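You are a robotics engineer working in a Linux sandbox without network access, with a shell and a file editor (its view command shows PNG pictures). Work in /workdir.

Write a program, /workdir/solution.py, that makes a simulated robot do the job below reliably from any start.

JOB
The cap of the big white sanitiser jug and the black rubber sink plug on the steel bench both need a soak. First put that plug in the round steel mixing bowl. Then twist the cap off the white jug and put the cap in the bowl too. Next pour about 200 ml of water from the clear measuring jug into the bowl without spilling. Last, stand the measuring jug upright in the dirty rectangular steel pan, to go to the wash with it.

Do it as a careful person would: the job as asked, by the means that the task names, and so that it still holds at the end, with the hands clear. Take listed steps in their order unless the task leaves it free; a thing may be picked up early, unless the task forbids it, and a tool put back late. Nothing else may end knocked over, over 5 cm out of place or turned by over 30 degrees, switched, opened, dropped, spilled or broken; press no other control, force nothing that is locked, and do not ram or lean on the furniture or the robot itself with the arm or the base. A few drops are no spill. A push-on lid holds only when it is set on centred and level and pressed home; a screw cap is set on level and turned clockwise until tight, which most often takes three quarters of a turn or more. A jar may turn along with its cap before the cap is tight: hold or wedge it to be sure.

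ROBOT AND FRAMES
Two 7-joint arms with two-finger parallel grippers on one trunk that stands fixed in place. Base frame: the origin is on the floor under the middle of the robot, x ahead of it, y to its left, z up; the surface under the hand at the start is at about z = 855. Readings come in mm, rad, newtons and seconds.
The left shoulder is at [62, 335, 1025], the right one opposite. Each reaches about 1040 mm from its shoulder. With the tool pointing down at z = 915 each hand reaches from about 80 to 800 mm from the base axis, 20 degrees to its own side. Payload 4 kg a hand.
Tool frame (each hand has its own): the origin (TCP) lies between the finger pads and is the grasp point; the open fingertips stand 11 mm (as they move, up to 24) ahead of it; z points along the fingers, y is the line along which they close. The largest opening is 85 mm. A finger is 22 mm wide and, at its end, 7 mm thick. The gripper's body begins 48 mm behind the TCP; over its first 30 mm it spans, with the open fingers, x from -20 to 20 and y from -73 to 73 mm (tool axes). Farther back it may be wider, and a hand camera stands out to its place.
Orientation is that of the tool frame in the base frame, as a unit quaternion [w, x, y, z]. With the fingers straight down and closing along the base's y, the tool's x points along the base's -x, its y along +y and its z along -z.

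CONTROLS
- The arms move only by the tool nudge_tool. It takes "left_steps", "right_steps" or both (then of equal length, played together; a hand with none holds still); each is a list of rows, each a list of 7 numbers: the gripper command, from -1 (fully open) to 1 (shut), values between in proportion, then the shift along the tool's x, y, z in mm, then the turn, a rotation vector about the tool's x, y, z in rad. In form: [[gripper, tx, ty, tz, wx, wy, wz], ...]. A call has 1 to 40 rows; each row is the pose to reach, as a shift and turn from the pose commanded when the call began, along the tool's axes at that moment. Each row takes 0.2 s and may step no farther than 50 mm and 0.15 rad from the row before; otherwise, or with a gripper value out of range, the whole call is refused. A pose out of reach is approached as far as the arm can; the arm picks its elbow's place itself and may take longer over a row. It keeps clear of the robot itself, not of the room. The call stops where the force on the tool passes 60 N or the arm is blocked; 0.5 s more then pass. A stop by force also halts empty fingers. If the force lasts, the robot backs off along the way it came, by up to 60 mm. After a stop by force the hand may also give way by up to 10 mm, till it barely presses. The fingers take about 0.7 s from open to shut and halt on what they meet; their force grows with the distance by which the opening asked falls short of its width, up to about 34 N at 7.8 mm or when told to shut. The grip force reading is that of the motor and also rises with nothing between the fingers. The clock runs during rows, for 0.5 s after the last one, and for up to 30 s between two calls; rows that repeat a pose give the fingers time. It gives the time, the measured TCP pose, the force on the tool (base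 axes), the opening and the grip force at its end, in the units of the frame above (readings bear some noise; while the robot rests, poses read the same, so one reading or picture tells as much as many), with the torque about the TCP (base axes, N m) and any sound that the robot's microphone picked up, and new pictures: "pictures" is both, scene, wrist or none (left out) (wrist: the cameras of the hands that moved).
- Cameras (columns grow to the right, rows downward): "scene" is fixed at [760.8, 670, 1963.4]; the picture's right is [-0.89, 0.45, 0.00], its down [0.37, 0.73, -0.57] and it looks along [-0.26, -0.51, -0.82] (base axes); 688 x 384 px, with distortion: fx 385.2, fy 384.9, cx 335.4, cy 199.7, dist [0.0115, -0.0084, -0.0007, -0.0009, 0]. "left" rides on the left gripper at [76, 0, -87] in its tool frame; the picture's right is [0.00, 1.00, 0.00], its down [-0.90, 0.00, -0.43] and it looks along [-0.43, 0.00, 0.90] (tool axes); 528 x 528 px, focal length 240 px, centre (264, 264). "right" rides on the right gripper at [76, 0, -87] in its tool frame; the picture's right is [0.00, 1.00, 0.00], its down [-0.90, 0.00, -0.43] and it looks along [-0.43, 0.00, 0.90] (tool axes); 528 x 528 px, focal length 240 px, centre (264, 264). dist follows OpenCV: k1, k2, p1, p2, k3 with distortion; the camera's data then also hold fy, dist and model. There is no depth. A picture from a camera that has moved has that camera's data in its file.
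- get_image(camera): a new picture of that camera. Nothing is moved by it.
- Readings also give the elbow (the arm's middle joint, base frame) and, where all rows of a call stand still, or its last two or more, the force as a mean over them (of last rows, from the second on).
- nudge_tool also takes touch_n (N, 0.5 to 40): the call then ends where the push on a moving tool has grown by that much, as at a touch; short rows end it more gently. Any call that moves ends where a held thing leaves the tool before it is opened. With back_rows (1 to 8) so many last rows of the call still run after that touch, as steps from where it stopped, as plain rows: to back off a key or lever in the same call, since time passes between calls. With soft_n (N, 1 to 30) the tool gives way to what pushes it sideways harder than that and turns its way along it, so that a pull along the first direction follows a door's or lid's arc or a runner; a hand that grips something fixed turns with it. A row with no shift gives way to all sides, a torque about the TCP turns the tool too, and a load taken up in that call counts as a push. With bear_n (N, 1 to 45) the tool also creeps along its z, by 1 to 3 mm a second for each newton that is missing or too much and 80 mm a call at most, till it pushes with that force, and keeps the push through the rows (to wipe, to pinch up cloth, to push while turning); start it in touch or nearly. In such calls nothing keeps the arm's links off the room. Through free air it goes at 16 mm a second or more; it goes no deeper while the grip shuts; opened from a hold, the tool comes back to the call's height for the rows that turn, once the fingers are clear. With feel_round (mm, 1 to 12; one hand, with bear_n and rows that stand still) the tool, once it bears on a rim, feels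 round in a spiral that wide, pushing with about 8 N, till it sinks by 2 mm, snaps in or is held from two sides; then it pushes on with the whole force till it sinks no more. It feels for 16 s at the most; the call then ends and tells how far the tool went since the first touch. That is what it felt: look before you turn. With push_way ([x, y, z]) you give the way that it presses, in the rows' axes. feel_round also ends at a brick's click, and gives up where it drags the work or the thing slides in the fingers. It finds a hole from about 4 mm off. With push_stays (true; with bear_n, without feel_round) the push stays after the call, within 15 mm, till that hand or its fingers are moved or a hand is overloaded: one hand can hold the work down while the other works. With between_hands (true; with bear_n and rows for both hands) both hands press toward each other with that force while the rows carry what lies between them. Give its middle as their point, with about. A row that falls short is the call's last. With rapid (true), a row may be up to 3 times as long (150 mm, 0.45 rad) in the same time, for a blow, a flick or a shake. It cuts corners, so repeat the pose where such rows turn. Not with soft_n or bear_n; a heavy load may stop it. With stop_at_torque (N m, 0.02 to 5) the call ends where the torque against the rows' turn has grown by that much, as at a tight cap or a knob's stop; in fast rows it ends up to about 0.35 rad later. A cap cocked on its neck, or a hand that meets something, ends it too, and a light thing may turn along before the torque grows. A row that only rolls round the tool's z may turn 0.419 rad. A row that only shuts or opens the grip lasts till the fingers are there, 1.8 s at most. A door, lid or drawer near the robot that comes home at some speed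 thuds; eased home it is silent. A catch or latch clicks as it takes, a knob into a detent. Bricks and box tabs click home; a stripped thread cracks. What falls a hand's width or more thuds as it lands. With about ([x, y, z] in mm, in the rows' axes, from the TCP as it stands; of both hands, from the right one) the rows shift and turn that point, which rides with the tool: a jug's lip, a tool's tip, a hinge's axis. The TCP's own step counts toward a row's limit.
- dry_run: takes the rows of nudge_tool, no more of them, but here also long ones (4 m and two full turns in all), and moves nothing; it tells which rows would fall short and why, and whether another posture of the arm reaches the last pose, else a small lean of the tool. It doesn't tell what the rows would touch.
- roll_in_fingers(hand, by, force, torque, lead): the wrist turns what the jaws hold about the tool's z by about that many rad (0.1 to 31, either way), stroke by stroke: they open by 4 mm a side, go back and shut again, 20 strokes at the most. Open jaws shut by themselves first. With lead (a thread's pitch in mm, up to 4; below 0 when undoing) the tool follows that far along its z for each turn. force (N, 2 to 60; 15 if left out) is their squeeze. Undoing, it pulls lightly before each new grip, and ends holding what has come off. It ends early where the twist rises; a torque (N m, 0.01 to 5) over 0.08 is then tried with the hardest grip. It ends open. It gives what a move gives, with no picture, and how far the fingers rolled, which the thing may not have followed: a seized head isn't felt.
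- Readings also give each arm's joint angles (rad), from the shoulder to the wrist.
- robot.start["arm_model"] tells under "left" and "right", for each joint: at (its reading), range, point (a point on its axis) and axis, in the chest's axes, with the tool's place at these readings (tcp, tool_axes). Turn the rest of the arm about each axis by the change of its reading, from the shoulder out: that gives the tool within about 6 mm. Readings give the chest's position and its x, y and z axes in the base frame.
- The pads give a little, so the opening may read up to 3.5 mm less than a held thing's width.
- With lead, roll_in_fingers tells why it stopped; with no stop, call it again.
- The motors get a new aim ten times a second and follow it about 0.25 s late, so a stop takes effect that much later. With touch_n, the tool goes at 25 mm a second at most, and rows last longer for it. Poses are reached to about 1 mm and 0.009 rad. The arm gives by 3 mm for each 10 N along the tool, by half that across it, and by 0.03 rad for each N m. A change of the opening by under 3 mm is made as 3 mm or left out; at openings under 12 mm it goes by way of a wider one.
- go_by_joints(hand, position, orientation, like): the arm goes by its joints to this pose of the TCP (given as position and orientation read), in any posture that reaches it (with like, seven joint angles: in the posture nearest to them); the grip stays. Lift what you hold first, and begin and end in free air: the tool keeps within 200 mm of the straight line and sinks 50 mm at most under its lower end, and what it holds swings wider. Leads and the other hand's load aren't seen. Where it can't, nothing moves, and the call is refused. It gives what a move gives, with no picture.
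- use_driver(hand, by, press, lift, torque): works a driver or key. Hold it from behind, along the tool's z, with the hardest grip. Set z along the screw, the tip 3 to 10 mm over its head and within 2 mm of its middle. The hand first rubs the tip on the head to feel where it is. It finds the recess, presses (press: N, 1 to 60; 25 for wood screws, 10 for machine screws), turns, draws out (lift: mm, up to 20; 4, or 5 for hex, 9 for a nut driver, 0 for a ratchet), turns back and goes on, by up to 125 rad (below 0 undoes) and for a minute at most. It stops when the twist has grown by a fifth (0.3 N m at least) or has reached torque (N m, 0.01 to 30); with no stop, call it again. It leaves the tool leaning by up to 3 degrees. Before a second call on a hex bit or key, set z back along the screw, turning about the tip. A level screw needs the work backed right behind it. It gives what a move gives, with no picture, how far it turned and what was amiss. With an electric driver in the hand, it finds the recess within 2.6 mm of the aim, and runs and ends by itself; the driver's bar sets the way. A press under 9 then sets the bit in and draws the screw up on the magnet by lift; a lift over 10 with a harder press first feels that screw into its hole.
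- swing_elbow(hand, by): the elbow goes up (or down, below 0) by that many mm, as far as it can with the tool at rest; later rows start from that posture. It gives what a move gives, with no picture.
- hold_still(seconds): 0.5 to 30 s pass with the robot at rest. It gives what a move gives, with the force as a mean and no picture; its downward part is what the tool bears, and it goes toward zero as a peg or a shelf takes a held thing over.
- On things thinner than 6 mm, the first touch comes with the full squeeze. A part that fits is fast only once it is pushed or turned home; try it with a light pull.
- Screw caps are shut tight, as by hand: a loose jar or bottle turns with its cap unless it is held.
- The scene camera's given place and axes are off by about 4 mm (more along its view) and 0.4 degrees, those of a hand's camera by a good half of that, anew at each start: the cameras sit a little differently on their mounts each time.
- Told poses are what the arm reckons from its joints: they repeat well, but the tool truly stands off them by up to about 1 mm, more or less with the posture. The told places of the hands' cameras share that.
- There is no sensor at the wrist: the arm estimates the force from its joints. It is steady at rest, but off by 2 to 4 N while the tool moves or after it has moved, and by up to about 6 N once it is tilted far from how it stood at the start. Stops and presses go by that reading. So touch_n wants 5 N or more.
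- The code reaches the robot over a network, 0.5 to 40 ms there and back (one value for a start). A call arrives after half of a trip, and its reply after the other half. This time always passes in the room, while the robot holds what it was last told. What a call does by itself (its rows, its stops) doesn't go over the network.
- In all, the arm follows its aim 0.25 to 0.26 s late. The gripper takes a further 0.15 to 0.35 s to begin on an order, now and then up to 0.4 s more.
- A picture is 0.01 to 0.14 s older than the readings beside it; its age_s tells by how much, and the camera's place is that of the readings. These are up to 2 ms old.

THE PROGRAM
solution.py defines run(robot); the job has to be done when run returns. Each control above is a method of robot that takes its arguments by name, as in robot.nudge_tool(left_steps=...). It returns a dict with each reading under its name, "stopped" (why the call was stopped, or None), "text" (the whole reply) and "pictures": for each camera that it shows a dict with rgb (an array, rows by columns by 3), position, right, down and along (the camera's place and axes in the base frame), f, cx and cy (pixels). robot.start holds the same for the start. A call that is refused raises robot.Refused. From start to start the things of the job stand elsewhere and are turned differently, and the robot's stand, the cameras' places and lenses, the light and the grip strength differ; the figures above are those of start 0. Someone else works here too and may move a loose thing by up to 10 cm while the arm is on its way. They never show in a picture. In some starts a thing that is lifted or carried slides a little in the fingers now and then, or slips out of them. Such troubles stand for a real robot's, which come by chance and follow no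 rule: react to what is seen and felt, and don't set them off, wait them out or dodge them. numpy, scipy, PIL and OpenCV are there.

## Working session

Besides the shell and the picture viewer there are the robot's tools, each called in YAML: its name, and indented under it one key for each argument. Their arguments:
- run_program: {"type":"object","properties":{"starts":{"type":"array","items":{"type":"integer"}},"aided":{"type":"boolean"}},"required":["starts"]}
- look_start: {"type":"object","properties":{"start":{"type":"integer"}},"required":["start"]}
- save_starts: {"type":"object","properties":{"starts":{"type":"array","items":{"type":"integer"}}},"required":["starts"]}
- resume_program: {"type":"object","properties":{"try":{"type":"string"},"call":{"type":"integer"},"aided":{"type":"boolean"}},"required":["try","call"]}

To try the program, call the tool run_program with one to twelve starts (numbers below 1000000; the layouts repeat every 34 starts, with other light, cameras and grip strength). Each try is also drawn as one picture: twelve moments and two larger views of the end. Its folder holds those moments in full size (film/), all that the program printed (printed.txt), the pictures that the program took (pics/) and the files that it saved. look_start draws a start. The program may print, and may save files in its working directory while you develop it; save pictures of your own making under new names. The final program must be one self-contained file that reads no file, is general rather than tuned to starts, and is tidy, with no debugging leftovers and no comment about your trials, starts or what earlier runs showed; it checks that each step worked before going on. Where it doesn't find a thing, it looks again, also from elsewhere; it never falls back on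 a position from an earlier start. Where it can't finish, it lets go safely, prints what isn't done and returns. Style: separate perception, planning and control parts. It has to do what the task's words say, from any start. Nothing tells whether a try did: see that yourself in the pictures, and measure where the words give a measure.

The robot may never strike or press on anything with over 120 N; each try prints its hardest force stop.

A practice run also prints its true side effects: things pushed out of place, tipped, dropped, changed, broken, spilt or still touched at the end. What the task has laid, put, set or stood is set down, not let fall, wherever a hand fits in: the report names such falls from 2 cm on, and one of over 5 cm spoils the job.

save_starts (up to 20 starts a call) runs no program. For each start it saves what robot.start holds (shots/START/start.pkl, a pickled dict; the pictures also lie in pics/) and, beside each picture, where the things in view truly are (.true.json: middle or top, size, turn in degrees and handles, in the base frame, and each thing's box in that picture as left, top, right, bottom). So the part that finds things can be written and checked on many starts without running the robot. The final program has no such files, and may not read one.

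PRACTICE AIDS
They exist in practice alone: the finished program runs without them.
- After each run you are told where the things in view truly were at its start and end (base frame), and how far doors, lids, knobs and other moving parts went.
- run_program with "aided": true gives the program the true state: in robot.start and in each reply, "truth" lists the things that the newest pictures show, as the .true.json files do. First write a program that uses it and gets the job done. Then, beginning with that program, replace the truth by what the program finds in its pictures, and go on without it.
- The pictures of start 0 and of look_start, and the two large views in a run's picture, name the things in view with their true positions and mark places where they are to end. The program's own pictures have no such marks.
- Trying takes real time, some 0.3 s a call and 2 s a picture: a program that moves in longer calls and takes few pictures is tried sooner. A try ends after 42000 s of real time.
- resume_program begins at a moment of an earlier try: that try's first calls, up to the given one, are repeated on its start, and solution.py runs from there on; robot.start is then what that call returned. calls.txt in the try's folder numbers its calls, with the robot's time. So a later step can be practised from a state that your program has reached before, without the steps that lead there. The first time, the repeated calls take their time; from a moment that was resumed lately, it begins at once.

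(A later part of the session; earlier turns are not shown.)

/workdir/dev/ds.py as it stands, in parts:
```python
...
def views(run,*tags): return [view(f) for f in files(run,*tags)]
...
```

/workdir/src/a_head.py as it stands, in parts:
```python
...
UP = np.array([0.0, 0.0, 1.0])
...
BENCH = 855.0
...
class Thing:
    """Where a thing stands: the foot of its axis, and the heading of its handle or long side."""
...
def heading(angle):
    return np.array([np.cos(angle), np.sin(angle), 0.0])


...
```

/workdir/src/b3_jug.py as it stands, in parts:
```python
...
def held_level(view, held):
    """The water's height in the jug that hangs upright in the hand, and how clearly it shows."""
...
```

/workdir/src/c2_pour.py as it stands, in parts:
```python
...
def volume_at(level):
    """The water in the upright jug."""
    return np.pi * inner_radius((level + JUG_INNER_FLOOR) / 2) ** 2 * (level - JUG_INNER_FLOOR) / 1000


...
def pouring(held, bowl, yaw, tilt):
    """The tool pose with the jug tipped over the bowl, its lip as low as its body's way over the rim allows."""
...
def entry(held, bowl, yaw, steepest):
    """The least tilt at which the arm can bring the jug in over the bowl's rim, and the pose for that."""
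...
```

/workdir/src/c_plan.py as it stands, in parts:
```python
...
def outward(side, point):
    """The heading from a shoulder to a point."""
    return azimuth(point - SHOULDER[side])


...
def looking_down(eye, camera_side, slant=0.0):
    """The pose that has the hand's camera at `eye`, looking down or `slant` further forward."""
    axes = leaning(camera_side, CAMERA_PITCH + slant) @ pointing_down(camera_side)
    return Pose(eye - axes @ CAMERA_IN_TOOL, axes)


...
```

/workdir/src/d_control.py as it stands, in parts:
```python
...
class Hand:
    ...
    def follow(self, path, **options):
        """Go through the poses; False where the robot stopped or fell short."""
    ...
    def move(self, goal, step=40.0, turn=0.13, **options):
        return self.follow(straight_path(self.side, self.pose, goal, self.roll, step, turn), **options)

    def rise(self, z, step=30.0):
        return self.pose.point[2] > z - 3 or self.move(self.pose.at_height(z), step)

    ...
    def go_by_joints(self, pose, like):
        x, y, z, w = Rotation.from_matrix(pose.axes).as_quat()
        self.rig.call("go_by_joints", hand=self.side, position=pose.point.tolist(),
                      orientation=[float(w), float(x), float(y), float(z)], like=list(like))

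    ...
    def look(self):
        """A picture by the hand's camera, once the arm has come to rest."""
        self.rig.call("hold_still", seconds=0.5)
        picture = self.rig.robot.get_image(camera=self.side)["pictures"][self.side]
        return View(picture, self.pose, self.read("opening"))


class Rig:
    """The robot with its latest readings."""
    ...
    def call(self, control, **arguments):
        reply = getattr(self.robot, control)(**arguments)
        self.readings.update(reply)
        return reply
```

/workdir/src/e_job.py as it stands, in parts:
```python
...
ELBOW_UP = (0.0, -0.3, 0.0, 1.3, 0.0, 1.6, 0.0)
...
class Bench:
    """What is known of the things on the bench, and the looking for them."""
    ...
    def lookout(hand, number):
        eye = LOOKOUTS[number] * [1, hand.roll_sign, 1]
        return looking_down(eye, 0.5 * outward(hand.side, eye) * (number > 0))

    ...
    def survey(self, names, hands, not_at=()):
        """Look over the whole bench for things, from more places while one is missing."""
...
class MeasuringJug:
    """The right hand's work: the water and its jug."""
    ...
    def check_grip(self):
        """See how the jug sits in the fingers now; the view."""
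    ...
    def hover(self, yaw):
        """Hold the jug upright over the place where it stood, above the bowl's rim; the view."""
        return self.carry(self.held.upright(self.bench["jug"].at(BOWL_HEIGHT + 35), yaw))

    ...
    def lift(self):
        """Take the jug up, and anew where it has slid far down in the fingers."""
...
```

```bash
cd /workdir/src; cat c_plan.py c2_pour.py d_control.py
```

```text
# ======================================================================================
# Planning: poses, paths and the pour
# ======================================================================================

REACH = 724.0
WRIST_BEND = 1.98
ROLL_RANGE = 2.75
CROWDED_X, BACK_OF_BENCH = 660.0, 770.0
HAND_BALLS = np.array([
    [0, 35, -5, 16], [0, -35, -5, 16], [0, 48, -60, 26], [0, -48, -60, 26], [0, 0, -100, 46],
    [0, 0, -150, 48], [0, 0, -200, 48], [0, 0, -255, 48], [0, 0, -310, 56],
    [74, 0, -100, 32], [62, 0, -140, 36]], float)


def pointing_down(camera_side):
    """Tool axes with the fingers straight down and the camera on the side of that heading."""
    x = heading(camera_side)
    return np.column_stack([x, np.cross(-UP, x), -UP])


def outward(side, point):
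    """The heading from a shoulder to a point."""
    return azimuth(point - SHOULDER[side])


def leaning(toward, angle):
    """The rotation that swings fingers which point down out toward a heading."""
    return turned(angle * np.cross(heading(toward), UP))


def looking_down(eye, camera_side, slant=0.0):
    """The pose that has the hand's camera at `eye`, looking down or `slant` further forward."""
    axes = leaning(camera_side, CAMERA_PITCH + slant) @ pointing_down(camera_side)
    return Pose(eye - axes @ CAMERA_IN_TOOL, axes)


def elbow_for(side, pose):
    """The elbow's place when it is kept on top, or None where the wrist is out of reach."""
    span = pose.wrist() - SHOULDER[side]
    length = np.linalg.norm(span)
    if length > REACH:
        return None
    along = (UPPER_ARM ** 2 - FOREARM ** 2 + length ** 2) / (2 * length)
    across = unit(UP - span * span[2] / length ** 2)
    return SHOULDER[side] + span * along / length + across * np.sqrt(max(UPPER_ARM ** 2 - along ** 2, 0))


def reachable(side, pose):
    elbow = elbow_for(side, pose)
    return elbow is not None and unit(pose.wrist() - elbow) @ pose.axes[:, 2] > np.cos(WRIST_BEND)


def within_reach(side, pose):
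    """The pose, leaned outward by as little as brings it within the arm's reach."""
    for angle in np.arange(0.0, 1.0, 0.01):
        leaned = Pose(pose.point, leaning(outward(side, pose.point), angle) @ pose.axes)
        if reachable(side, leaned):
            return leaned
    return pose


def lean_and_twist(side, pose):
    """Split a pose's axes into a lean from straight down and the camera's side, counted from outward."""
    axis = np.cross(-UP, pose.axes[:, 2])
    lean = axis / max(np.linalg.norm(axis), 1e-9) * np.arccos(np.clip(-pose.axes[2, 2], -1, 1))
    return lean, wrap(azimuth(turned(-lean) @ pose.axes[:, 0]) - outward(side, pose.point))


def straight_path(side, start, goal, roll, step, turn):
    """Poses from start to goal, turning the way round that keeps the last joint, now at `roll`, in range."""
    (lean0, twist0), (lean1, twist1) = lean_and_twist(side, start), lean_and_twist(side, goal)
    change = wrap(twist1 - twist0)
    if abs(roll - change) > ROLL_RANGE and abs(change) > 0.5:
        change = min((change, change - 2 * np.pi * np.sign(change)), key=lambda c: abs(roll - c))
    side0 = twist0 + outward(side, start.point)
    sweep = change + wrap(outward(side, goal.point) - outward(side, start.point))
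    angle = np.hypot(np.linalg.norm(lean1 - lean0), sweep)
    count = int(max(np.linalg.norm(goal.point - start.point) / step, angle / turn)) + 1
    path = []
    for share in np.arange(1, count + 1) / count:
        axes = turned(lean0 + share * (lean1 - lean0)) @ pointing_down(side0 + share * sweep)
        path.append(within_reach(side, Pose(start.point + share * (goal.point - start.point), axes)))
    return path


def gap_to_posts(centres, radii, posts):
    """The least gap between balls and upright cylinders (foot, radius, height)."""
    gap = np.inf
    for foot, radius, height in posts:
        beside = np.linalg.norm(centres[:, :2] - foot[:2], axis=1) - radius
        above = centres[:, 2] - foot[2] - height
        distance = np.where((beside > 0) & (above > 0), np.hypot(beside, above), np.maximum(beside, above))
        gap = min(gap, (distance - radii).min())
    return gap


def clearance(side, pose, posts):
    """The least gap between the hand or the forearm and the posts."""
    pose = within_reach(side, pose)
    centres, radii = pose.point + HAND_BALLS[:, :3] @ pose.axes.T, HAND_BALLS[:, 3]
    elbow = elbow_for(side, pose)
    if elbow is not None:
        centres = np.vstack([centres, np.linspace(pose.wrist(), elbow, 6)])
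        radii = np.append(radii, np.full(6, 48.0))
    return gap_to_posts(centres, radii, posts)


def posts_of(things, leave_out=()):
    """The known things as upright cylinders."""
    shapes = {"sanitiser": [(SANITISER_RADIUS + 2, 262.0), (CAP_RADIUS + 2, SANITISER_HEIGHT)],
              "bowl": [(BOWL_RADIUS, BOWL_HEIGHT)], "jug": [(JUG_HANDLE, JUG_HEIGHT)]}
    return [(things[name].foot, *shape) for name in shapes if name in things and name not in leave_out
            for shape in shapes[name]]


def best_pinch(side, point, posts):
    """The downward pinch at a point that keeps the hand farthest from the things around it."""
    def merit(pose):
        reach_back = max((pose.point + HAND_BALLS[:, :3] @ pose.axes.T)[:, 0] + HAND_BALLS[:, 3])
        gap = min(clearance(side, pose.shifted(rise * UP), posts) for rise in (0, 60, 120, 200))
        twist = abs(lean_and_twist(side, pose)[1])
        return min(gap, 50.0) - 0.5 * max(reach_back - CROWDED_X, 0) - 4 * twist

    twists = np.radians(np.arange(-135, 136, 15))
    return max((Pose(point, pointing_down(outward(side, point) + twist)) for twist in twists), key=merit)
def jug_pinch(jug):
    """The pinch on the measuring jug, with the camera on the side that twists the wrist least."""
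    point = jug.at(JUG_GRIP[2]) + JUG_GRIP[0] * heading(jug.yaw)
    poses = [Pose(point, pointing_down(jug.yaw + quarter)) for quarter in (np.pi / 2, -np.pi / 2)]
    return min(poses, key=lambda pose: abs(lean_and_twist("right", pose)[1]))


JUG_INNER_FLOOR = 5.0
CARRY_TILT, POUR_RATE = np.radians(38), np.radians(0.5)
LIP_SHORT_OF_MIDDLE, RIM_GAP = 60.0, 14.0
JUG_SKIN = np.vstack([np.linspace(ring(JUG_FOOT_RADIUS, 0.0, 36), ring(JUG_RIM_RADIUS, JUG_HEIGHT, 36), 30).reshape(-1, 3),
                      np.linspace([-57.0, 0.0, 105.0], JUG_LIP, 10)])


def volume_at(level):
    """The water in the upright jug."""
    return np.pi * inner_radius((level + JUG_INNER_FLOOR) / 2) ** 2 * (level - JUG_INNER_FLOOR) / 1000


def volume_kept(tilt):
    """The water that the jug keeps when it is tipped so far."""
    heights = np.arange(JUG_INNER_FLOOR + 0.5, JUG_HEIGHT)
    radii = inner_radius(heights)
    wet = np.clip(((JUG_HEIGHT - heights) / np.tan(tilt) - 60.0) / radii, -1, 1)
    return (radii ** 2 * (np.arccos(-wet) + wet * np.sqrt(1 - wet ** 2))).sum() / 1000


def tilt_keeping(volume):
    tilts = np.radians(np.arange(89.0, 20.0, -0.5))
    return np.interp(volume, [volume_kept(tilt) for tilt in tilts], tilts)


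def pouring(held, bowl, yaw, tilt):
    """The tool pose with the jug tipped over the bowl, its lip as low as its body's way over the rim allows."""
    axes = turned(yaw * UP) @ turned([0.0, -tilt, 0.0])
    lip = LIP_SHORT_OF_MIDDLE * heading(yaw)
    skin = lip + (JUG_SKIN - JUG_LIP) @ axes.T
    off_rim = np.abs(np.hypot(skin[:, 0], skin[:, 1]) - (BOWL_RADIUS - 3))
    over = np.sqrt(np.maximum((RIM_GAP + 4) ** 2 - off_rim ** 2, 0)) - 4
    height = BOWL_HEIGHT + max((over - skin[:, 2])[off_rim < RIM_GAP + 4].max(), RIM_GAP)
    return held.pose_for(JUG_LIP, bowl.foot + lip + height * UP, axes)


def entry(held, bowl, yaw, steepest):
    """The least tilt at which the arm can bring the jug in over the bowl's rim, and the pose for that."""
    for tilt in np.append(np.arange(CARRY_TILT, steepest, 0.02), steepest):
        pose = pouring(held, bowl, yaw, tilt)
        lowest = held.in_base(JUG_SKIN, pose)[:, 2].min()
        pose = pose.shifted((BENCH + BOWL_HEIGHT + 2 * RIM_GAP - lowest) * UP)
        if reachable("right", pose):
            break
    return tilt, pose


def pouring_yaw(held, bowl, posts):
    """The handle's heading for the pour: away from the shoulder, as far as the room round the bowl allows."""
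    def merit(off):
        yaw = outward("right", bowl.foot) + off
        poses = [pouring(held, bowl, yaw, tilt) for tilt in (0.8, 1.05, 1.4)]
        skin = np.vstack([held.in_base(JUG_SKIN[::7], pose) for pose in poses])
        gap = min([clearance("right", pose, posts) for pose in poses] + [gap_to_posts(skin, 0.0, posts)])
        twist = max(abs(lean_and_twist("right", pose)[1]) for pose in poses)
        out_of_reach = sum(not reachable("right", pose) for pose in poses)
        return (min(gap, 70.0) - 0.7 * max(skin[:, 0].max() - BACK_OF_BENCH, 0) - 10 * abs(off)
                - 200 * max(twist - 2.2, 0) - 100 * out_of_reach)

    return outward("right", bowl.foot) + max(np.radians(np.arange(-50, 51, 5)), key=merit)
# ======================================================================================
# Control: moving, gripping and weighing
# ======================================================================================

MAX_ROWS, MAX_STEP, MAX_TURN = 40, 48.0, 0.145


class Hand:
    """One arm with its gripper."""

    def __init__(self, rig, side):
        self.rig, self.side = rig, side
        self.grip = -1.0
        self.roll_sign = 1.0 if side == "left" else -1.0

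    def read(self, name):
        return np.array(self.rig.readings[f"{self.side}_{name}"], float)

    @property
    def pose(self):
        return Pose(self.read("position"), Rotation.from_quat(np.roll(self.read("orientation"), -1)).as_matrix())

    @property
    def roll(self):
        """The last joint's angle, counted about the tool's z."""
        return self.roll_sign * self.read("joint angles")[6]

    def holds(self, width, tolerance):
        return abs(self.read("opening") - width) < tolerance

    def nudge(self, rows, **options):
        steps = [[self.grip, *map(float, row)] for row in rows]
        return self.rig.call("nudge_tool", pictures="none", **{f"{self.side}_steps": steps}, **options)

    def follow(self, path, **options):
        """Go through the poses; False where the robot stopped or fell short."""
        path = list(path)
        while path:
            start, rows = self.pose, [np.zeros(6)]
            while path and len(rows) <= MAX_ROWS:
                row = np.append(start.axes.T @ (path[0].point - start.point), turn_of(start.axes.T @ path[0].axes))
                if np.linalg.norm(row[3:]) > 2.5:
                    break
                change = row - rows[-1]
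                excess = max(np.linalg.norm(change[:3]) / MAX_STEP, np.linalg.norm(change[3:]) / MAX_TURN)
                if excess > 1:
                    rows.append(rows[-1] + change / np.ceil(excess))
                else:
                    rows.append(row)
                    path.pop(0)
            if len(rows) == 1 or self.nudge(rows[1:], **options)["stopped"]:
                return False
            now = self.pose
            if (np.linalg.norm(start.axes.T @ (now.point - start.point) - rows[-1][:3]) > 8
                    or np.linalg.norm(turn_of(now.axes.T @ start.axes @ turned(rows[-1][3:]))) > 0.07):
                return False
        return True

    def move(self, goal, step=40.0, turn=0.13, **options):
        return self.follow(straight_path(self.side, self.pose, goal, self.roll, step, turn), **options)

    def rise(self, z, step=30.0):
        return self.pose.point[2] > z - 3 or self.move(self.pose.at_height(z), step)

    def travel(self, goal, height, step=40.0, turn=0.13):
        """Go to the goal by way of a safe height."""
        if flat_distance(goal.point, self.pose.point) > 25:
            if not self.rise(height, step):
                return False
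            if goal.point[2] < height - 3 and not self.move(goal.at_height(height), step, turn):
                return False
        return self.move(goal, step, turn)

    def lower_to_touch(self, goal, force):
        """Go slowly to the goal, or until the hand meets something; how far above the goal it ends."""
        self.move(goal, step=4.0, touch_n=force)
        return self.pose.point[2] - goal.point[2]

    def set_opening(self, width):
        self.grip = float(np.clip(1 - 2 * width / FULL_OPENING, -1, 1))
        self.nudge([np.zeros(6)])

    def twist(self, angle, rate=0.4, **options):
        """Roll about the tool's z by `rate` a row."""
        count = int(abs(angle) / rate) + 1
        return self.nudge([[0, 0, 0, 0, 0, angle * (i + 1) / count] for i in range(count)], **options)

    def go_by_joints(self, pose, like):
        x, y, z, w = Rotation.from_matrix(pose.axes).as_quat()
        self.rig.call("go_by_joints", hand=self.side, position=pose.point.tolist(),
                      orientation=[float(w), float(x), float(y), float(z)], like=list(like))

    def load(self):
        """The weight that hangs on the tool."""
        self.rig.call("hold_still", seconds=0.5)
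        return -self.read("mean force")[2]

    def look(self):
        """A picture by the hand's camera, once the arm has come to rest."""
        self.rig.call("hold_still", seconds=0.5)
        picture = self.rig.robot.get_image(camera=self.side)["pictures"][self.side]
        return View(picture, self.pose, self.read("opening"))


class Rig:
    """The robot with its latest readings."""

    def __init__(self, robot):
        self.robot, self.readings = robot, dict(robot.start)
        self.left, self.right = Hand(self, "left"), Hand(self, "right")

    def call(self, control, **arguments):
        reply = getattr(self.robot, control)(**arguments)
        self.readings.update(reply)
        return reply
```

```bash
cd /workdir/src; cat e_job.py
```

```text
# ======================================================================================
# The job
# ======================================================================================

TRIES = 5
TRANSIT = 1225.0
ELBOW_UP = (0.0, -0.3, 0.0, 1.3, 0.0, 1.6, 0.0)
LOOKOUTS = np.array([[340, 440, 1420], [400, 190, 1400], [470, 600, 1370], [480, 330, 1350], [340, 50, 1380]], float)
CALLED = {"plug": "the sink plug", "cap": "the cap", "bowl": "the mixing bowl", "sanitiser": "the sanitiser jug",
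          "jug": "the measuring jug", "pan": "the pan"}


@dataclass
class Small:
    """How a small thing is handled: the TCP's height over its foot, its width, and its spot in the bowl."""
    grip_height: float
    width: float
    tolerance: float
    off_middle: float
    lies_on: float


SMALL = {"plug": Small(38.0, 19.0, 8.0, 0.0, BOWL_FLOOR), "cap": Small(25.0, 44.0, 4.0, 36.0, 11.0)}


def require(done, what):
    if not done:
        raise Failure(what)


class Bench:
    """What is known of the things on the bench, and the looking for them."""

    def __init__(self, rig):
        self.rig, self.things = rig, {}

    def __getitem__(self, name):
        return self.things[name]

    def posts(self, *leave_out):
        return posts_of(self.things, leave_out)

    @staticmethod
    def lookout(hand, number):
        eye = LOOKOUTS[number] * [1, hand.roll_sign, 1]
        return looking_down(eye, 0.5 * outward(hand.side, eye) * (number > 0))

    def park(self, hand):
        require(hand.travel(self.lookout(hand, 0), TRANSIT), f"the {hand.side} hand could not get clear")

    def survey(self, names, hands, not_at=()):
        """Look over the whole bench for things, from more places while one is missing."""
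        views, missing = [], list(names)
        for numbers in ((1, 0), (2, 3, 4, 0)):
            for hand in hands:
                for number in numbers:
                    if hand.travel(self.lookout(hand, number), TRANSIT):
                        views.append(hand.look())
            for name in list(missing):
                shown = views if name in BULK or name == "pan" else without_bulk(views, self.things)
                thing = FINDERS[name].find(shown, keep_off=not_at)
                if thing:
                    self.things[name] = thing
                    missing.remove(name)
            if not missing:
                return
        raise Failure(" and ".join(CALLED[name] for name in missing) + " could not be found")

    def moved(self, name, views):
        """Update a thing's place from views of it; how far it has moved, infinite where it isn't seen."""
        before = self.things[name].foot
        thing = FINDERS[name].find(views, before)
        if not thing:
            return np.inf
        self.things[name] = thing
        return flat_distance(thing.foot, before)

    def stays(self, name, hand, tolerance):
        """Whether the hand's camera sees the thing where it was; where it is not seen, it is searched for."""
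        distance = self.moved(name, [hand.look()])
        if distance == np.inf:
            self.survey([name], [hand])
        return distance < tolerance


class SmallThings:
    """The left hand's work: the plug and the cap."""

    def __init__(self, bench, hand):
        self.bench, self.hand = bench, hand
        self.holding = None
        self.free_spot = None

    def holds(self, name):
        return self.hand.holds(SMALL[name].width, SMALL[name].tolerance)

    def take(self, name):
        """Shut the fingers on the thing; True where it is between them."""
        self.hand.set_opening(0)
        self.holding = name if self.holds(name) else None
        return self.holds(name)

    def release(self):
        self.hand.set_opening(min(max(self.hand.read("opening"), KNOB_WIDTH) + 14, FULL_OPENING))
        self.holding = None

    def pick_up(self, name):
        """Lift the thing off the bench."""
        bench, hand, small = self.bench, self.hand, SMALL[name]
        for _ in range(TRIES):
            pinch = best_pinch("left", bench[name].at(small.grip_height), bench.posts())
            require(hand.travel(pinch.at_height(TRANSIT), TRANSIT), f"{CALLED[name]} is out of reach")
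            view = hand.look()
            if any([15 < bench.moved(other, [view]) < np.inf for other in (name, "sanitiser")]):
                continue
            require(hand.move(pinch.shifted(70 * UP)), f"the way to {CALLED[name]} is blocked")
            hand.set_opening(small.width + 36)
            if not bench.stays(name, hand, 15):
                continue
            pinch = Pose(bench[name].at(small.grip_height), pinch.axes)
            hand.move(pinch.shifted(40 * UP))
            if hand.lower_to_touch(pinch, 8) < 6 and bench.moved(name, [hand.look()]) < 7:
                self.free_spot = bench[name].foot
                if self.take(name) and hand.rise(pinch.point[2] + 60) and self.holds(name):
                    return
                self.let_go()
                hand.set_opening(small.width + 36)
            hand.rise(pinch.point[2] + 70)
        raise Failure(f"{CALLED[name]} could not be picked up")

    def set_in_bowl(self, name):
        """Carry the held thing to the bowl and set it down there, unless it slips out on the way."""
        bench, hand, small = self.bench, self.hand, SMALL[name]

        def spot():
            toward = outward("left", bench["bowl"].foot)
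            point = bench["bowl"].at(small.lies_on + small.grip_height + 2) - small.off_middle * heading(toward)
            return Pose(point, pointing_down(toward))

        for _ in range(TRIES):
            arrived = hand.travel(spot().at_height(BENCH + 205), TRANSIT, step=30)
            if not self.holds(name):
                return
            require(arrived, "the way to the bowl is blocked")
            if not bench.stays("bowl", hand, 15):
                continue
            hand.move(spot().at_height(BENCH + 190))
            if hand.lower_to_touch(spot(), 6) < 22:
                self.release()
                return
            hand.rise(BENCH + 205)
        raise Failure(f"{CALLED[name]} could not be set down in the bowl")

    def lies_in_bowl(self, name):
        bench, hand = self.bench, self.hand
        for back, aside in ((0, 0), (-50, 40), (30, -40)):
            toward = outward("left", bench["bowl"].foot)
            point = bench["bowl"].at(250) - back * heading(toward) + aside * heading(toward + np.pi / 2)
            hand.rise(point[2])
            require(hand.travel(Pose(point, pointing_down(toward)), TRANSIT), "the way to the bowl is blocked")
            hand.set_opening(FULL_OPENING)
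            view = hand.look()
            bench.moved("bowl", [view])
            thing = FINDERS[name].find([view], bench["bowl"].foot, 80, z=BENCH + SMALL[name].lies_on)
            if thing and flat_distance(thing.foot, bench["bowl"].foot) < 90:
                return True
        return False

    def deliver(self, name):
        """See the held thing into the bowl, and fetch it again where it has slipped out elsewhere."""
        for _ in range(TRIES):
            self.set_in_bowl(name)
            self.holding = None
            if self.lies_in_bowl(name):
                return
            self.bench.survey([name], [self.hand])
            self.pick_up(name)
        raise Failure(f"{CALLED[name]} did not stay in the hand")

    def centre_on_neck(self):
        """Hover over the sanitiser jug with the wrist wound up for unscrewing; the jug as it stands."""
        bench, hand = self.bench, self.hand
        for _ in range(TRIES):
            point = bench["sanitiser"].at(SANITISER_HEIGHT + 55)
            require(hand.travel(Pose(point, pointing_down(outward("left", point))), TRANSIT), "the cap is out of reach")
            views, sightings = [], []
            for roll in (-0.3, 1.3, 2.85):
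                hand.twist(roll - hand.roll)
                views.append(hand.look())
                if bench.moved("sanitiser", views[-1:]) > 15:
                    break
                sightings.append(bench["sanitiser"])
            if len(sightings) == 3:
                foot, misfit = without_camera_offset(views, sightings)
                if misfit < 2:
                    bench.things["sanitiser"] = Thing(foot, sanitiser_yaw(views, foot))
                    return bench["sanitiser"]
            elif bench.moved("sanitiser", views[-1:]) == np.inf:
                bench.survey(["sanitiser"], [hand])
        raise Failure("the sanitiser jug's neck could not be made out")

    def reach_round_neck(self, sanitiser, height):
        """Lower the open fingers round the neck; True where the jug is still there."""
        hand = self.hand
        grip = Pose(sanitiser.at(height), pointing_down(azimuth(hand.pose.axes[:, 0])))
        hand.move(grip.at_height(hand.pose.point[2]))
        return hand.lower_to_touch(grip, 8) < 4 and self.bench.moved("sanitiser", [hand.look()]) < 9

    def unscrew(self, extra_press):
        """One long stroke on the gripped cap, pressing the jug on the bench so that it doesn't turn along."""
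        hand = self.hand
        press = float(min(0.95 * hand.read("finger_force"), 34.0) + extra_press)
        start = hand.pose.point[2]
        hand.nudge([np.zeros(6)] * 6 + [[0, 0, 0, 0, 0, -0.025 * row] for row in range(1, 19)],
                   bear_n=press, push_stays=True)
        if hand.pose.point[2] < start - 18:
            return False
        hand.twist(-2.85 - hand.roll, rate=0.15, bear_n=18.0)
        seated = hand.pose
        hand.follow(seated.shifted(3 * row * UP) for row in range(1, 8))
        if hand.load() < SANITISER_WEIGHT / 2:
            return True
        hand.move(seated, step=3.0)
        return False

    def take_cap_off(self):
        """Twist the cap off and hold it; the heading that the jug's handle had."""
        first_yaw = None
        for attempt in range(TRIES):
            sanitiser = self.centre_on_neck()
            first_yaw = sanitiser.yaw if first_yaw is None else first_yaw
            if self.reach_round_neck(sanitiser, SANITISER_HEIGHT + 3) and self.take("cap"):
                self.holding = None
                turns_along = None not in (first_yaw, sanitiser.yaw) and abs(wrap(sanitiser.yaw - first_yaw)) > 0.4
                if self.unscrew(min(3.0 * attempt, 10.0) if turns_along else 0.0) and self.holds("cap"):
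                    self.holding = "cap"
                    return first_yaw
            self.hand.set_opening(FULL_OPENING)
            self.hand.rise(BENCH + SANITISER_HEIGHT + 55)
        raise Failure("the cap did not come off")

    def set_sanitiser_straight(self, yaw):
        """Turn the open jug back by its neck where it has turned along with the cap."""
        hand = self.hand
        for _ in range(3):
            sanitiser = self.centre_on_neck()
            if None in (yaw, sanitiser.yaw) or abs(wrap(yaw - sanitiser.yaw)) < np.radians(15):
                return
            turn = -wrap(yaw - sanitiser.yaw)
            hand.twist(-turn / 2 - hand.roll)
            if self.reach_round_neck(sanitiser, SANITISER_HEIGHT):
                hand.set_opening(0)
                hand.twist(turn, rate=0.1)
                hand.set_opening(FULL_OPENING)
            hand.rise(BENCH + SANITISER_HEIGHT + 55)
        print("The sanitiser jug may stand turned.")

    def plug_into_bowl(self):
        self.pick_up("plug")
        self.deliver("plug")

    def cap_into_bowl(self):
        yaw = self.take_cap_off()
        self.deliver("cap")
        self.set_sanitiser_straight(yaw)
        self.bench.park(self.hand)

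    def let_go(self):
        """Set down what the hand holds, where the bench is free."""
        hand, name = self.hand, self.holding
        if name and self.holds(name):
            spot = best_pinch("left", self.free_spot + SMALL[name].grip_height * UP, self.bench.posts())
            hand.travel(spot.shifted(60 * UP), TRANSIT)
            hand.lower_to_touch(spot, 6)
        self.release()


class MeasuringJug:
    """The right hand's work: the water and its jug."""

    def __init__(self, bench, hand):
        self.bench, self.hand = bench, hand
        self.gripped = self.held = self.level = None

    def inspect(self):
        """Look closely at the standing jug, for its handle and its water; True where both are made out."""
        bench, hand = self.bench, self.hand
        aim = bench["jug"].foot
        toward = outward("right", aim)
        views = []
        for back, aside, height in ((130, 0, 330), (45, 70, 315), (45, -70, 315)):
            eye = aim - back * heading(toward) + aside * heading(toward + np.pi / 2) + height * UP
            hand.rise(BENCH + 195)
            require(hand.move(looking_down(eye, toward)), "the measuring jug is out of reach")
            views.append(hand.look())
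        rough = FINDERS["jug"].find(views, aim)
        jug = rough and TURNED_JUG.find(views, rough.foot, 6)
        if not jug:
            if not 15 < bench.moved("jug", views[-1:]) < np.inf:
                bench.survey(["jug"], [hand], not_at=[(aim, 40)])
            return False
        bench.things["jug"] = jug
        self.level, clearness = standing_level(views[1:], jug)
        return flat_distance(jug.foot, aim) < 20 and clearness > 0.25

    def pick_up(self):
        bench, hand = self.bench, self.hand
        for _ in range(TRIES):
            if not self.inspect():
                continue
            jug = bench["jug"]
            pinch = jug_pinch(jug)
            require(hand.move(pinch.shifted(80 * UP)), "the measuring jug is out of reach")
            hand.set_opening(70)
            if not TURNED_JUG.find([hand.look()], jug.foot, 6):
                continue
            if hand.lower_to_touch(pinch, 7) < 4 and see_gripped_jug(hand.look(), jug)[1] > HELD_CLEARLY:
                hand.set_opening(0)
                held, clearness = see_gripped_jug(hand.look(), jug)
                if hand.holds(JUG_GRIP_WIDTH, 3) and clearness > HELD_CLEARLY:
                    self.gripped = self.held = held
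                    return
                hand.set_opening(70)
            hand.rise(pinch.point[2] + 80, step=15)
        raise Failure("the measuring jug could not be picked up")

    def check_grip(self):
        """See how the jug sits in the fingers now; the view."""
        if not self.hand.holds(JUG_GRIP_WIDTH, 7):
            self.held = None
            raise Failure("the measuring jug slipped out of the hand")
        view = self.hand.look()
        held, clearness = see_carried_jug(view, self.gripped)
        if clearness > HELD_CLEARLY:
            self.held = held
        return view

    def carry(self, pose, step=20.0, turn=0.08):
        arrived = self.hand.move(pose, step, turn)
        view = self.check_grip()
        require(arrived, "the measuring jug's way is blocked")
        return view

    def handle_yaw(self):
        return azimuth(self.hand.pose.axes @ self.held.axes[:, 0])

    def hover(self, yaw):
        """Hold the jug upright over the place where it stood, above the bowl's rim; the view."""
        return self.carry(self.held.upright(self.bench["jug"].at(BOWL_HEIGHT + 35), yaw))

    def set_down(self, foot, yaw):
        """Lower the jug till it stands; False, with the jug still held, where something is in the way."""
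        goal = self.held.upright(foot, yaw)
        if self.hand.lower_to_touch(goal.shifted(-25 * UP), 6) > 25 + 12:
            return False
        self.hand.set_opening(68)
        self.held = None
        self.hand.rise(self.hand.pose.point[2] + 90, step=15)
        return True

    def lift(self):
        """Take the jug up, and anew where it has slid far down in the fingers."""
        for _ in range(TRIES):
            if not self.held:
                self.pick_up()
            self.hover(self.handle_yaw())
            if np.linalg.norm(self.held.foot - self.gripped.foot) < 22:
                return
            self.set_down(self.bench["jug"].foot, self.handle_yaw())

    def bring_over_bowl(self, steepest):
        """Hold the jug tipped over the bowl, short of spilling; its yaw and tilt."""
        bench = self.bench
        for _ in range(TRIES):
            yaw = pouring_yaw(self.held, bench["bowl"], bench.posts("bowl", "jug"))
            self.hover(yaw)
            tilt, pose = entry(self.held, bench["bowl"], yaw, steepest)
            view = self.carry(pose, turn=0.06)
            if bench.moved("bowl", [view, self.bench.rig.left.look()]) < 15:
                return yaw, tilt
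        raise Failure("the bowl could not be made out for the pour")

    def tip(self, yaw, start, end, rate):
        count = int(abs(end - start) / rate) + 1
        tilts = np.linspace(start, end, count + 1)[1:]
        return self.hand.follow(pouring(self.held, self.bench["bowl"], yaw, tilt) for tilt in tilts)

    def pour_to(self, last_tilt):
        """Tip the jug slowly as far as this tilt, and back."""
        first_drop = tilt_keeping(volume_at(self.level))
        yaw, carried = self.bring_over_bowl(first_drop - np.radians(9))
        brim = first_drop - np.radians(4)
        flowing = self.tip(yaw, carried, brim, np.radians(1.5))
        tilt = brim
        for aim in (last_tilt - np.radians(2.5), last_tilt, last_tilt):
            self.check_grip()
            tilt = self.held.tilt(self.hand.pose)
            if flowing and aim > tilt + np.radians(0.4):
                flowing = self.tip(yaw, tilt, aim, POUR_RATE)
        self.tip(yaw, self.held.tilt(self.hand.pose), carried, np.radians(3))
        self.hand.move(entry(self.held, self.bench["bowl"], yaw, carried)[1], 15, 0.06)
        return self.hover(yaw)

    def pour(self):
        self.lift()
        keep = volume_at(self.level) - POUR_ML
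        self.pour_to(tilt_keeping(keep))

    def stand_in_pan(self):
        bench, hand = self.bench, self.hand
        for _ in range(TRIES):
            yaw = outward("right", bench["pan"].foot) + np.pi
            above = self.held.upright(bench["pan"].at(BOWL_HEIGHT + 35) - 20 * heading(yaw), yaw)
            view = self.carry(above, 25, 0.1)
            distance = bench.moved("pan", [view])
            if distance == np.inf:
                bench.survey(["pan"], [hand])
            if distance > 25:
                continue
            foot = bench["pan"].at(PAN_FLOOR) - 20 * heading(yaw)
            if self.set_down(foot, yaw):
                break
            hand.rise(above.point[2], step=15)
        require(not self.held, "the measuring jug could not be set down in the pan")
        for back, aside in ((110, 0), (40, 80), (40, -80)):
            hand.move(looking_down(foot + back * heading(yaw) + aside * heading(yaw + np.pi / 2) + 350 * UP, yaw + np.pi))
            view = hand.look()
            jug = TURNED_JUG.find([view], foot, 24, z=foot[2])
            bench.moved("pan", [view])
            if jug and flat_distance(jug.foot, bench["pan"].foot) < 85:
                return bench.park(hand)
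        raise Failure("the measuring jug is not seen standing in the pan")

    def let_go(self):
        """Stand the held jug back where it stood."""
        if self.held:
            yaw = self.handle_yaw()
            self.hand.rise(BENCH + 290, step=15)
            self.hand.move(self.held.upright(self.bench["jug"].at(BOWL_HEIGHT + 35), yaw), 20, 0.08)
            self.set_down(self.bench["jug"].foot, yaw)


def run(robot):
    rig = Rig(robot)
    bench = Bench(rig)
    small, jug = SmallThings(bench, rig.left), MeasuringJug(bench, rig.right)

    def look_round():
        for hand in (rig.left, rig.right):
            try:
                hand.go_by_joints(bench.lookout(hand, 0), ELBOW_UP)
            except robot.Refused:
                bench.park(hand)
        bench.survey(["bowl", "sanitiser", "pan", "plug", "jug"], [rig.left, rig.right])

    steps = [("find the things", look_round), ("put the plug in the bowl", small.plug_into_bowl),
             ("put the cap in the bowl", small.cap_into_bowl), ("pour the water", jug.pour),
             ("stand the measuring jug in the pan", jug.stand_in_pan)]
    for number, (_, step) in enumerate(steps):
        try:
            step()
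        except (Failure, robot.Refused) as trouble:
            print(f"Stopped: {trouble}. Not done: " + "; ".join(what for what, _ in steps[number:]) + ".")
            for worker in (small, jug):
                worker.let_go()
                worker.hand.travel(bench.lookout(worker.hand, 0), TRANSIT)
            return
    print("Done.")
```

```bash
cd /workdir/src; cat z_log.py z_dump.py build.sh; cat ../dev/ds.py; cat ../runs/014_start2/trace.txt; ls ../runs/014_start2
```

```text
import pickle, sys, time
T, N, LOG = {}, [0], []
def note(rep):
    for t in rep.get('truth') or []: T[t['name']] = t
def P(*a):
    open('trace.txt', 'a').write(' '.join(str(np.round(x, 2)) if isinstance(x, (float, np.ndarray)) else str(x) for x in a) + '\n')
_call = Rig.call
def call(self, control, **a):
    if not T: note(self.robot.start)
    r = _call(self, control, **a); note(r)
    if r.get('stopped'): P('  stop', r['clock'], r['stopped'])
    return r
Rig.call = call
def look(self):
    self.rig.call("hold_still", seconds=0.5)
    r = self.rig.robot.get_image(camera=self.side); note(r); tag = sys._getframe(1).f_code.co_name
    if tag in ('<listcomp>', 'stays', 'check_grip'): tag = sys._getframe(2).f_code.co_name + '-' + tag
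    pickle.dump({'pic': r['pictures'][self.side], 'truth': dict(T), 'cam': self.side, 'state': {k: v for k, v in self.rig.readings.items() if k not in ('pictures', 'truth', 'text')}}, open(f'v_{N[0]:03d}_{self.side}_{tag}.pkl', 'wb'))
    P('look', N[0], self.side, tag, self.rig.readings['clock']); N[0] += 1
    return View(r['pictures'][self.side], self.pose, self.read("opening"))
Hand.look = look
_best = Finder.best
def best(self, views, *a, **k):
    t = _best(self, views, *a, **k); P('  find', self.merit.__name__, t.foot, float(np.degrees(t.yaw)), float(t.score)); return t
Finder.best = best
_fit = fit_held_jug
def fit_held_jug(view, held, *a):
    h, s = _fit(view, held, *a); P('  held', h.foot - held.foot, 'sag', float(np.degrees(turn_of(held.axes.T @ h.axes))[1]), 'tilt', float(np.degrees(h.tilt(view.tool))), 'true', T.get('measuring jug', {}).get('tilt'), float(s)); return h, s
_sl = standing_level
def standing_level(*a):
    r = _sl(*a); P('  level', float(r[0]), float(r[1])); return r
_follow = Hand.follow
def follow(self, path, **o):
    r = _follow(self, path, **o)
    if not r and 'touch_n' not in o: P('  short', self.side, self.pose.point, self.read('joint angles'), self.rig.readings['text'][:300])
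    return r
Hand.follow = follow
def run(robot):
    rig = Rig(robot); bench = Bench(rig); jug = MeasuringJug(bench, rig.right); R = rig.right
    for hand in (rig.left, rig.right): hand.go_by_joints(bench.lookout(hand, 0), ELBOW_UP)
    bench.survey(["bowl", "sanitiser", "pan", "plug", "jug"], [rig.left, rig.right])
    jug.lift(); v = jug.check_grip(); print('level', round(jug.level, 2), 'held', np.round(held_level(v, jug.held), 2), 'V', round(volume_at(jug.level)))
    B = bench['pan']; yaw = outward('right', B.foot); jug.hover(yaw)
    tilt, pose = entry(jug.held, B, yaw, np.radians(47)); R.move(pose, 20, .06)
    R.follow(pouring(jug.held, B, yaw, t) for t in np.radians(list(np.arange(50, 104, 4.)) + [104] * 8))
#!/bin/bash
# build.sh [dev tails...] -> solution.py
cd /workdir/src
python - "$@" <<'P'
import sys
parts=['a_head','b1_view','b2_find','b3_jug','c_plan','c2_pour','d_control','e_job']+sys.argv[1:]
open('../solution.py','w').write('\n\n\n'.join(open(p+'.py').read().strip('\n') for p in parts)+'\n')
P
cd ..; python -c "import solution"
from scipy import ndimage
import glob,pickle,numpy as np,cv2,sys,os
def build(parts):
    g={}; exec(''.join(open('/workdir/src/'+p).read()+'\n\n' for p in parts),g); return g
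G=build([p for p in ['a_head.py','b1_view.py','b2_find.py','b3_jug.py','c_plan.py','c2_pour.py'] if os.path.exists('/workdir/src/'+p)]); globals().update({k:v for k,v in G.items() if not k.startswith('__')})
RUNS=sorted(glob.glob('/workdir/runs/01[23]_start*'),key=lambda s:int(s.split('start')[1]))
def files(run,*tags): return [f for f in sorted(glob.glob(run+'/v_*.pkl')) if any(f.endswith('_'+t+'.pkl') for t in tags) and '_scene_' not in f]
def view(f):
    d=pickle.load(open(f,'rb')); s=d['state']; c=d['cam']
    v=View(d['pic'],Pose(np.array(s[c+'_position']),Rotation.from_quat(np.roll(s[c+'_orientation'],-1)).as_matrix()),s[c+'_opening']); v.truth=d['truth']; v.name=f; v.state=s; return v
def views(run,*tags): return [view(f) for f in files(run,*tags)]
def th(v,n):
    T=v.truth
    if n=='pan': t=T['gastro pan']; return Thing(np.array([*t['top'][:2],BENCH]),np.radians(t['yaw']))
    t=T[{'plug':'sink plug','bowl':'steel mixing bowl','sanitiser':'lid','cap':'lid','jug':'measuring jug'}[n]]
    f=np.array([*t['centre'][:2],BENCH]); y=np.radians(t['yaw'])
    if n=='jug': f=f-13.5*heading(y)
    if n=='sanitiser': y=np.radians(T['white sanitiser jug']['yaw'])+np.pi/2
    return Thing(f,y)
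def draw(v,outs,s=2,box=None,im=None):
    im=cv2.resize((v.rgb if im is None else im).clip(0,255).astype(np.uint8),None,fx=s,fy=s,interpolation=cv2.INTER_CUBIC)
    for o,c in zip(outs,[(255,0,0),(0,255,0),(0,0,255),(255,255,0),(255,0,255)]*3):
        for u in v.project(o).reshape(-1,2,2).mean(1):
            if np.abs(u).max()<2000: cv2.circle(im,tuple(int(x) for x in ((u+.5)*s-.5)*16),12,c,-1,cv2.LINE_AA,4)
    if box is not None:
        im=cv2.copyMakeBorder(im,600,600,600,600,0); im=im[600+int(box[1]*s):,600+int(box[0]*s):][:int(box[2]*s),:int(box[3]*s)].copy()
    cv2.putText(im,v.name.split('start')[1][:-4],(3,12),0,.45,(255,255,0)); return im
def sheet(ims,cols,out='/workdir/view/m1.png'):
    ims=list(ims)
    while len(ims)%cols: ims.append(ims[0]*0)
    cv2.imwrite(out,np.vstack([np.hstack(ims[i:i+cols]) for i in range(0,len(ims),cols)])[...,::-1])
def heat(a,xs,ys,title,w=430,h=600):
    im=cv2.applyColorMap(cv2.resize(((a-a.min())/(np.ptp(a)+1e-9)*255).astype(np.uint8)[::-1],(w,h),interpolation=cv2.INTER_NEAREST),cv2.COLORMAP_VIRIDIS)[...,::-1].copy()
    for x in xs[::max(len(xs)//8,1)]: cv2.putText(im,f'|{x:g}',(int((np.searchsorted(xs,x)+.5)/len(xs)*w),h-4),0,.4,(255,255,255))
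    for y in ys[::max(len(ys)//14,1)]: cv2.putText(im,f'-{y:g}',(0,int(h-(np.searchsorted(ys,y)+.5)/len(ys)*h)+4),0,.4,(255,255,255))
    cv2.putText(im,f'{title} max {a.max():.2f}',(120,14),0,.5,(255,255,255)); return im
def peaks(a,xs,ys,n=5):
    m=(a==ndimage.maximum_filter(a,5)); i,j=np.nonzero(m); o=np.argsort(-a[i,j])[:n]
    return [(float(xs[j[k]]),float(ys[i[k]]),round(float(a[i[k],j[k]]),2)) for k in o]
look 0 left survey 17.1
look 1 left survey 20.1
look 2 right survey 23.2
look 3 right survey 26.4
  find bowl_merit [467.75 -28.88 855.  ] 0.0 0.72
  find sanitiser_merit [366.44 357.44 855.  ] 0.0 0.43
  find pan_merit [ 576.62 -519.12  855.  ] 94.33 0.66
  find plug_merit [457.25 567.06 855.  ] 0.0 0.82
  find round_jug_merit [ 349.   -247.25  855.  ] 0.0 0.41
look 4 right inspect 48.6
look 5 right inspect 51.6
look 6 right inspect 54.7
  find round_jug_merit [ 347.31 -247.44  855.  ] 0.0 0.51
  find jug_merit [ 348.25 -248.94  855.  ] 268.53 0.57
  level 51.0 0.79
look 7 right pick_up 59.8
  find jug_merit [ 348.62 -247.62  855.  ] 270.31 0.5
look 8 right pick_up 65.5
  held [-0.44 -1.93 -0.43] sag 0.3 tilt 0.04 true 0 0.56
look 9 right pick_up 69.8
  held [ 0.56 -0.78  0.17] sag 0.02 tilt -0.48 true 0 0.59
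look 10 right carry-check_grip 74.3
  held [1.51 0.59 2.  ] sag -0.28 tilt 0.71 true 2 0.52
look 11 right run-check_grip 76.8
  held [0.76 0.85 0.11] sag -0.35 tilt 0.78 true 2 0.52
look 12 right carry-check_grip 83.2
  held [0.1  1.51 0.7 ] sag -0.63 tilt 0.55 true 1 0.68
calls.txt
film
film.png
pics
printed.txt
solution.py
trace.txt
v_000_left_survey.pkl
v_001_left_survey.pkl
v_002_right_survey.pkl
v_003_right_survey.pkl
v_004_right_inspect.pkl
v_005_right_inspect.pkl
v_006_right_inspect.pkl
v_007_right_pick_up.pkl
v_008_right_pick_up.pkl
v_009_right_pick_up.pkl
v_010_right_carry-check_grip.pkl
v_011_right_run-check_grip.pkl
v_012_right_carry-check_grip.pkl
```

```bash
cd /workdir
cat > src/z_dump.py <<'E'
def extra(R, aim):
    toward = outward('right', aim)
    for back, aside, height, slant in ((45, 125, 300, 0), (45, -125, 300, 0), (110, 0, 300, 0.25), (-40, 0, 330, 0)):
        eye = aim - back * heading(toward) + aside * heading(toward + np.pi / 2) + height * UP
        R.rise(BENCH + 195)
        if R.move(looking_down(eye, toward, slant)): R.look()
def run(robot):
    rig = Rig(robot); bench = Bench(rig); jug = MeasuringJug(bench, rig.right); R = rig.right
    for hand in (rig.left, rig.right): hand.go_by_joints(bench.lookout(hand, 0), ELBOW_UP)
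    bench.survey(["bowl", "sanitiser", "pan", "plug", "jug"], [rig.left, rig.right])
    extra(R, bench['jug'].foot)
    jug.lift(); rig.call('hold_still', seconds=2); v = jug.check_grip(); print('level', round(jug.level, 2), 'held', np.round(held_level(v, jug.held), 2), 'V', round(volume_at(jug.level)))
    B = Thing(bench['jug'].foot.copy()); yaw = outward('right', B.foot); jug.hover(yaw)
    tilt, pose = entry(jug.held, B, yaw, np.radians(47)); R.move(pose, 20, .06); jug.check_grip()
    R.follow(pouring(jug.held, B, yaw, t) for t in np.radians(list(np.arange(50, 104, 4.)) + [104] * 8))
E
src/build.sh z_log z_dump
```

```text
(no output)
```

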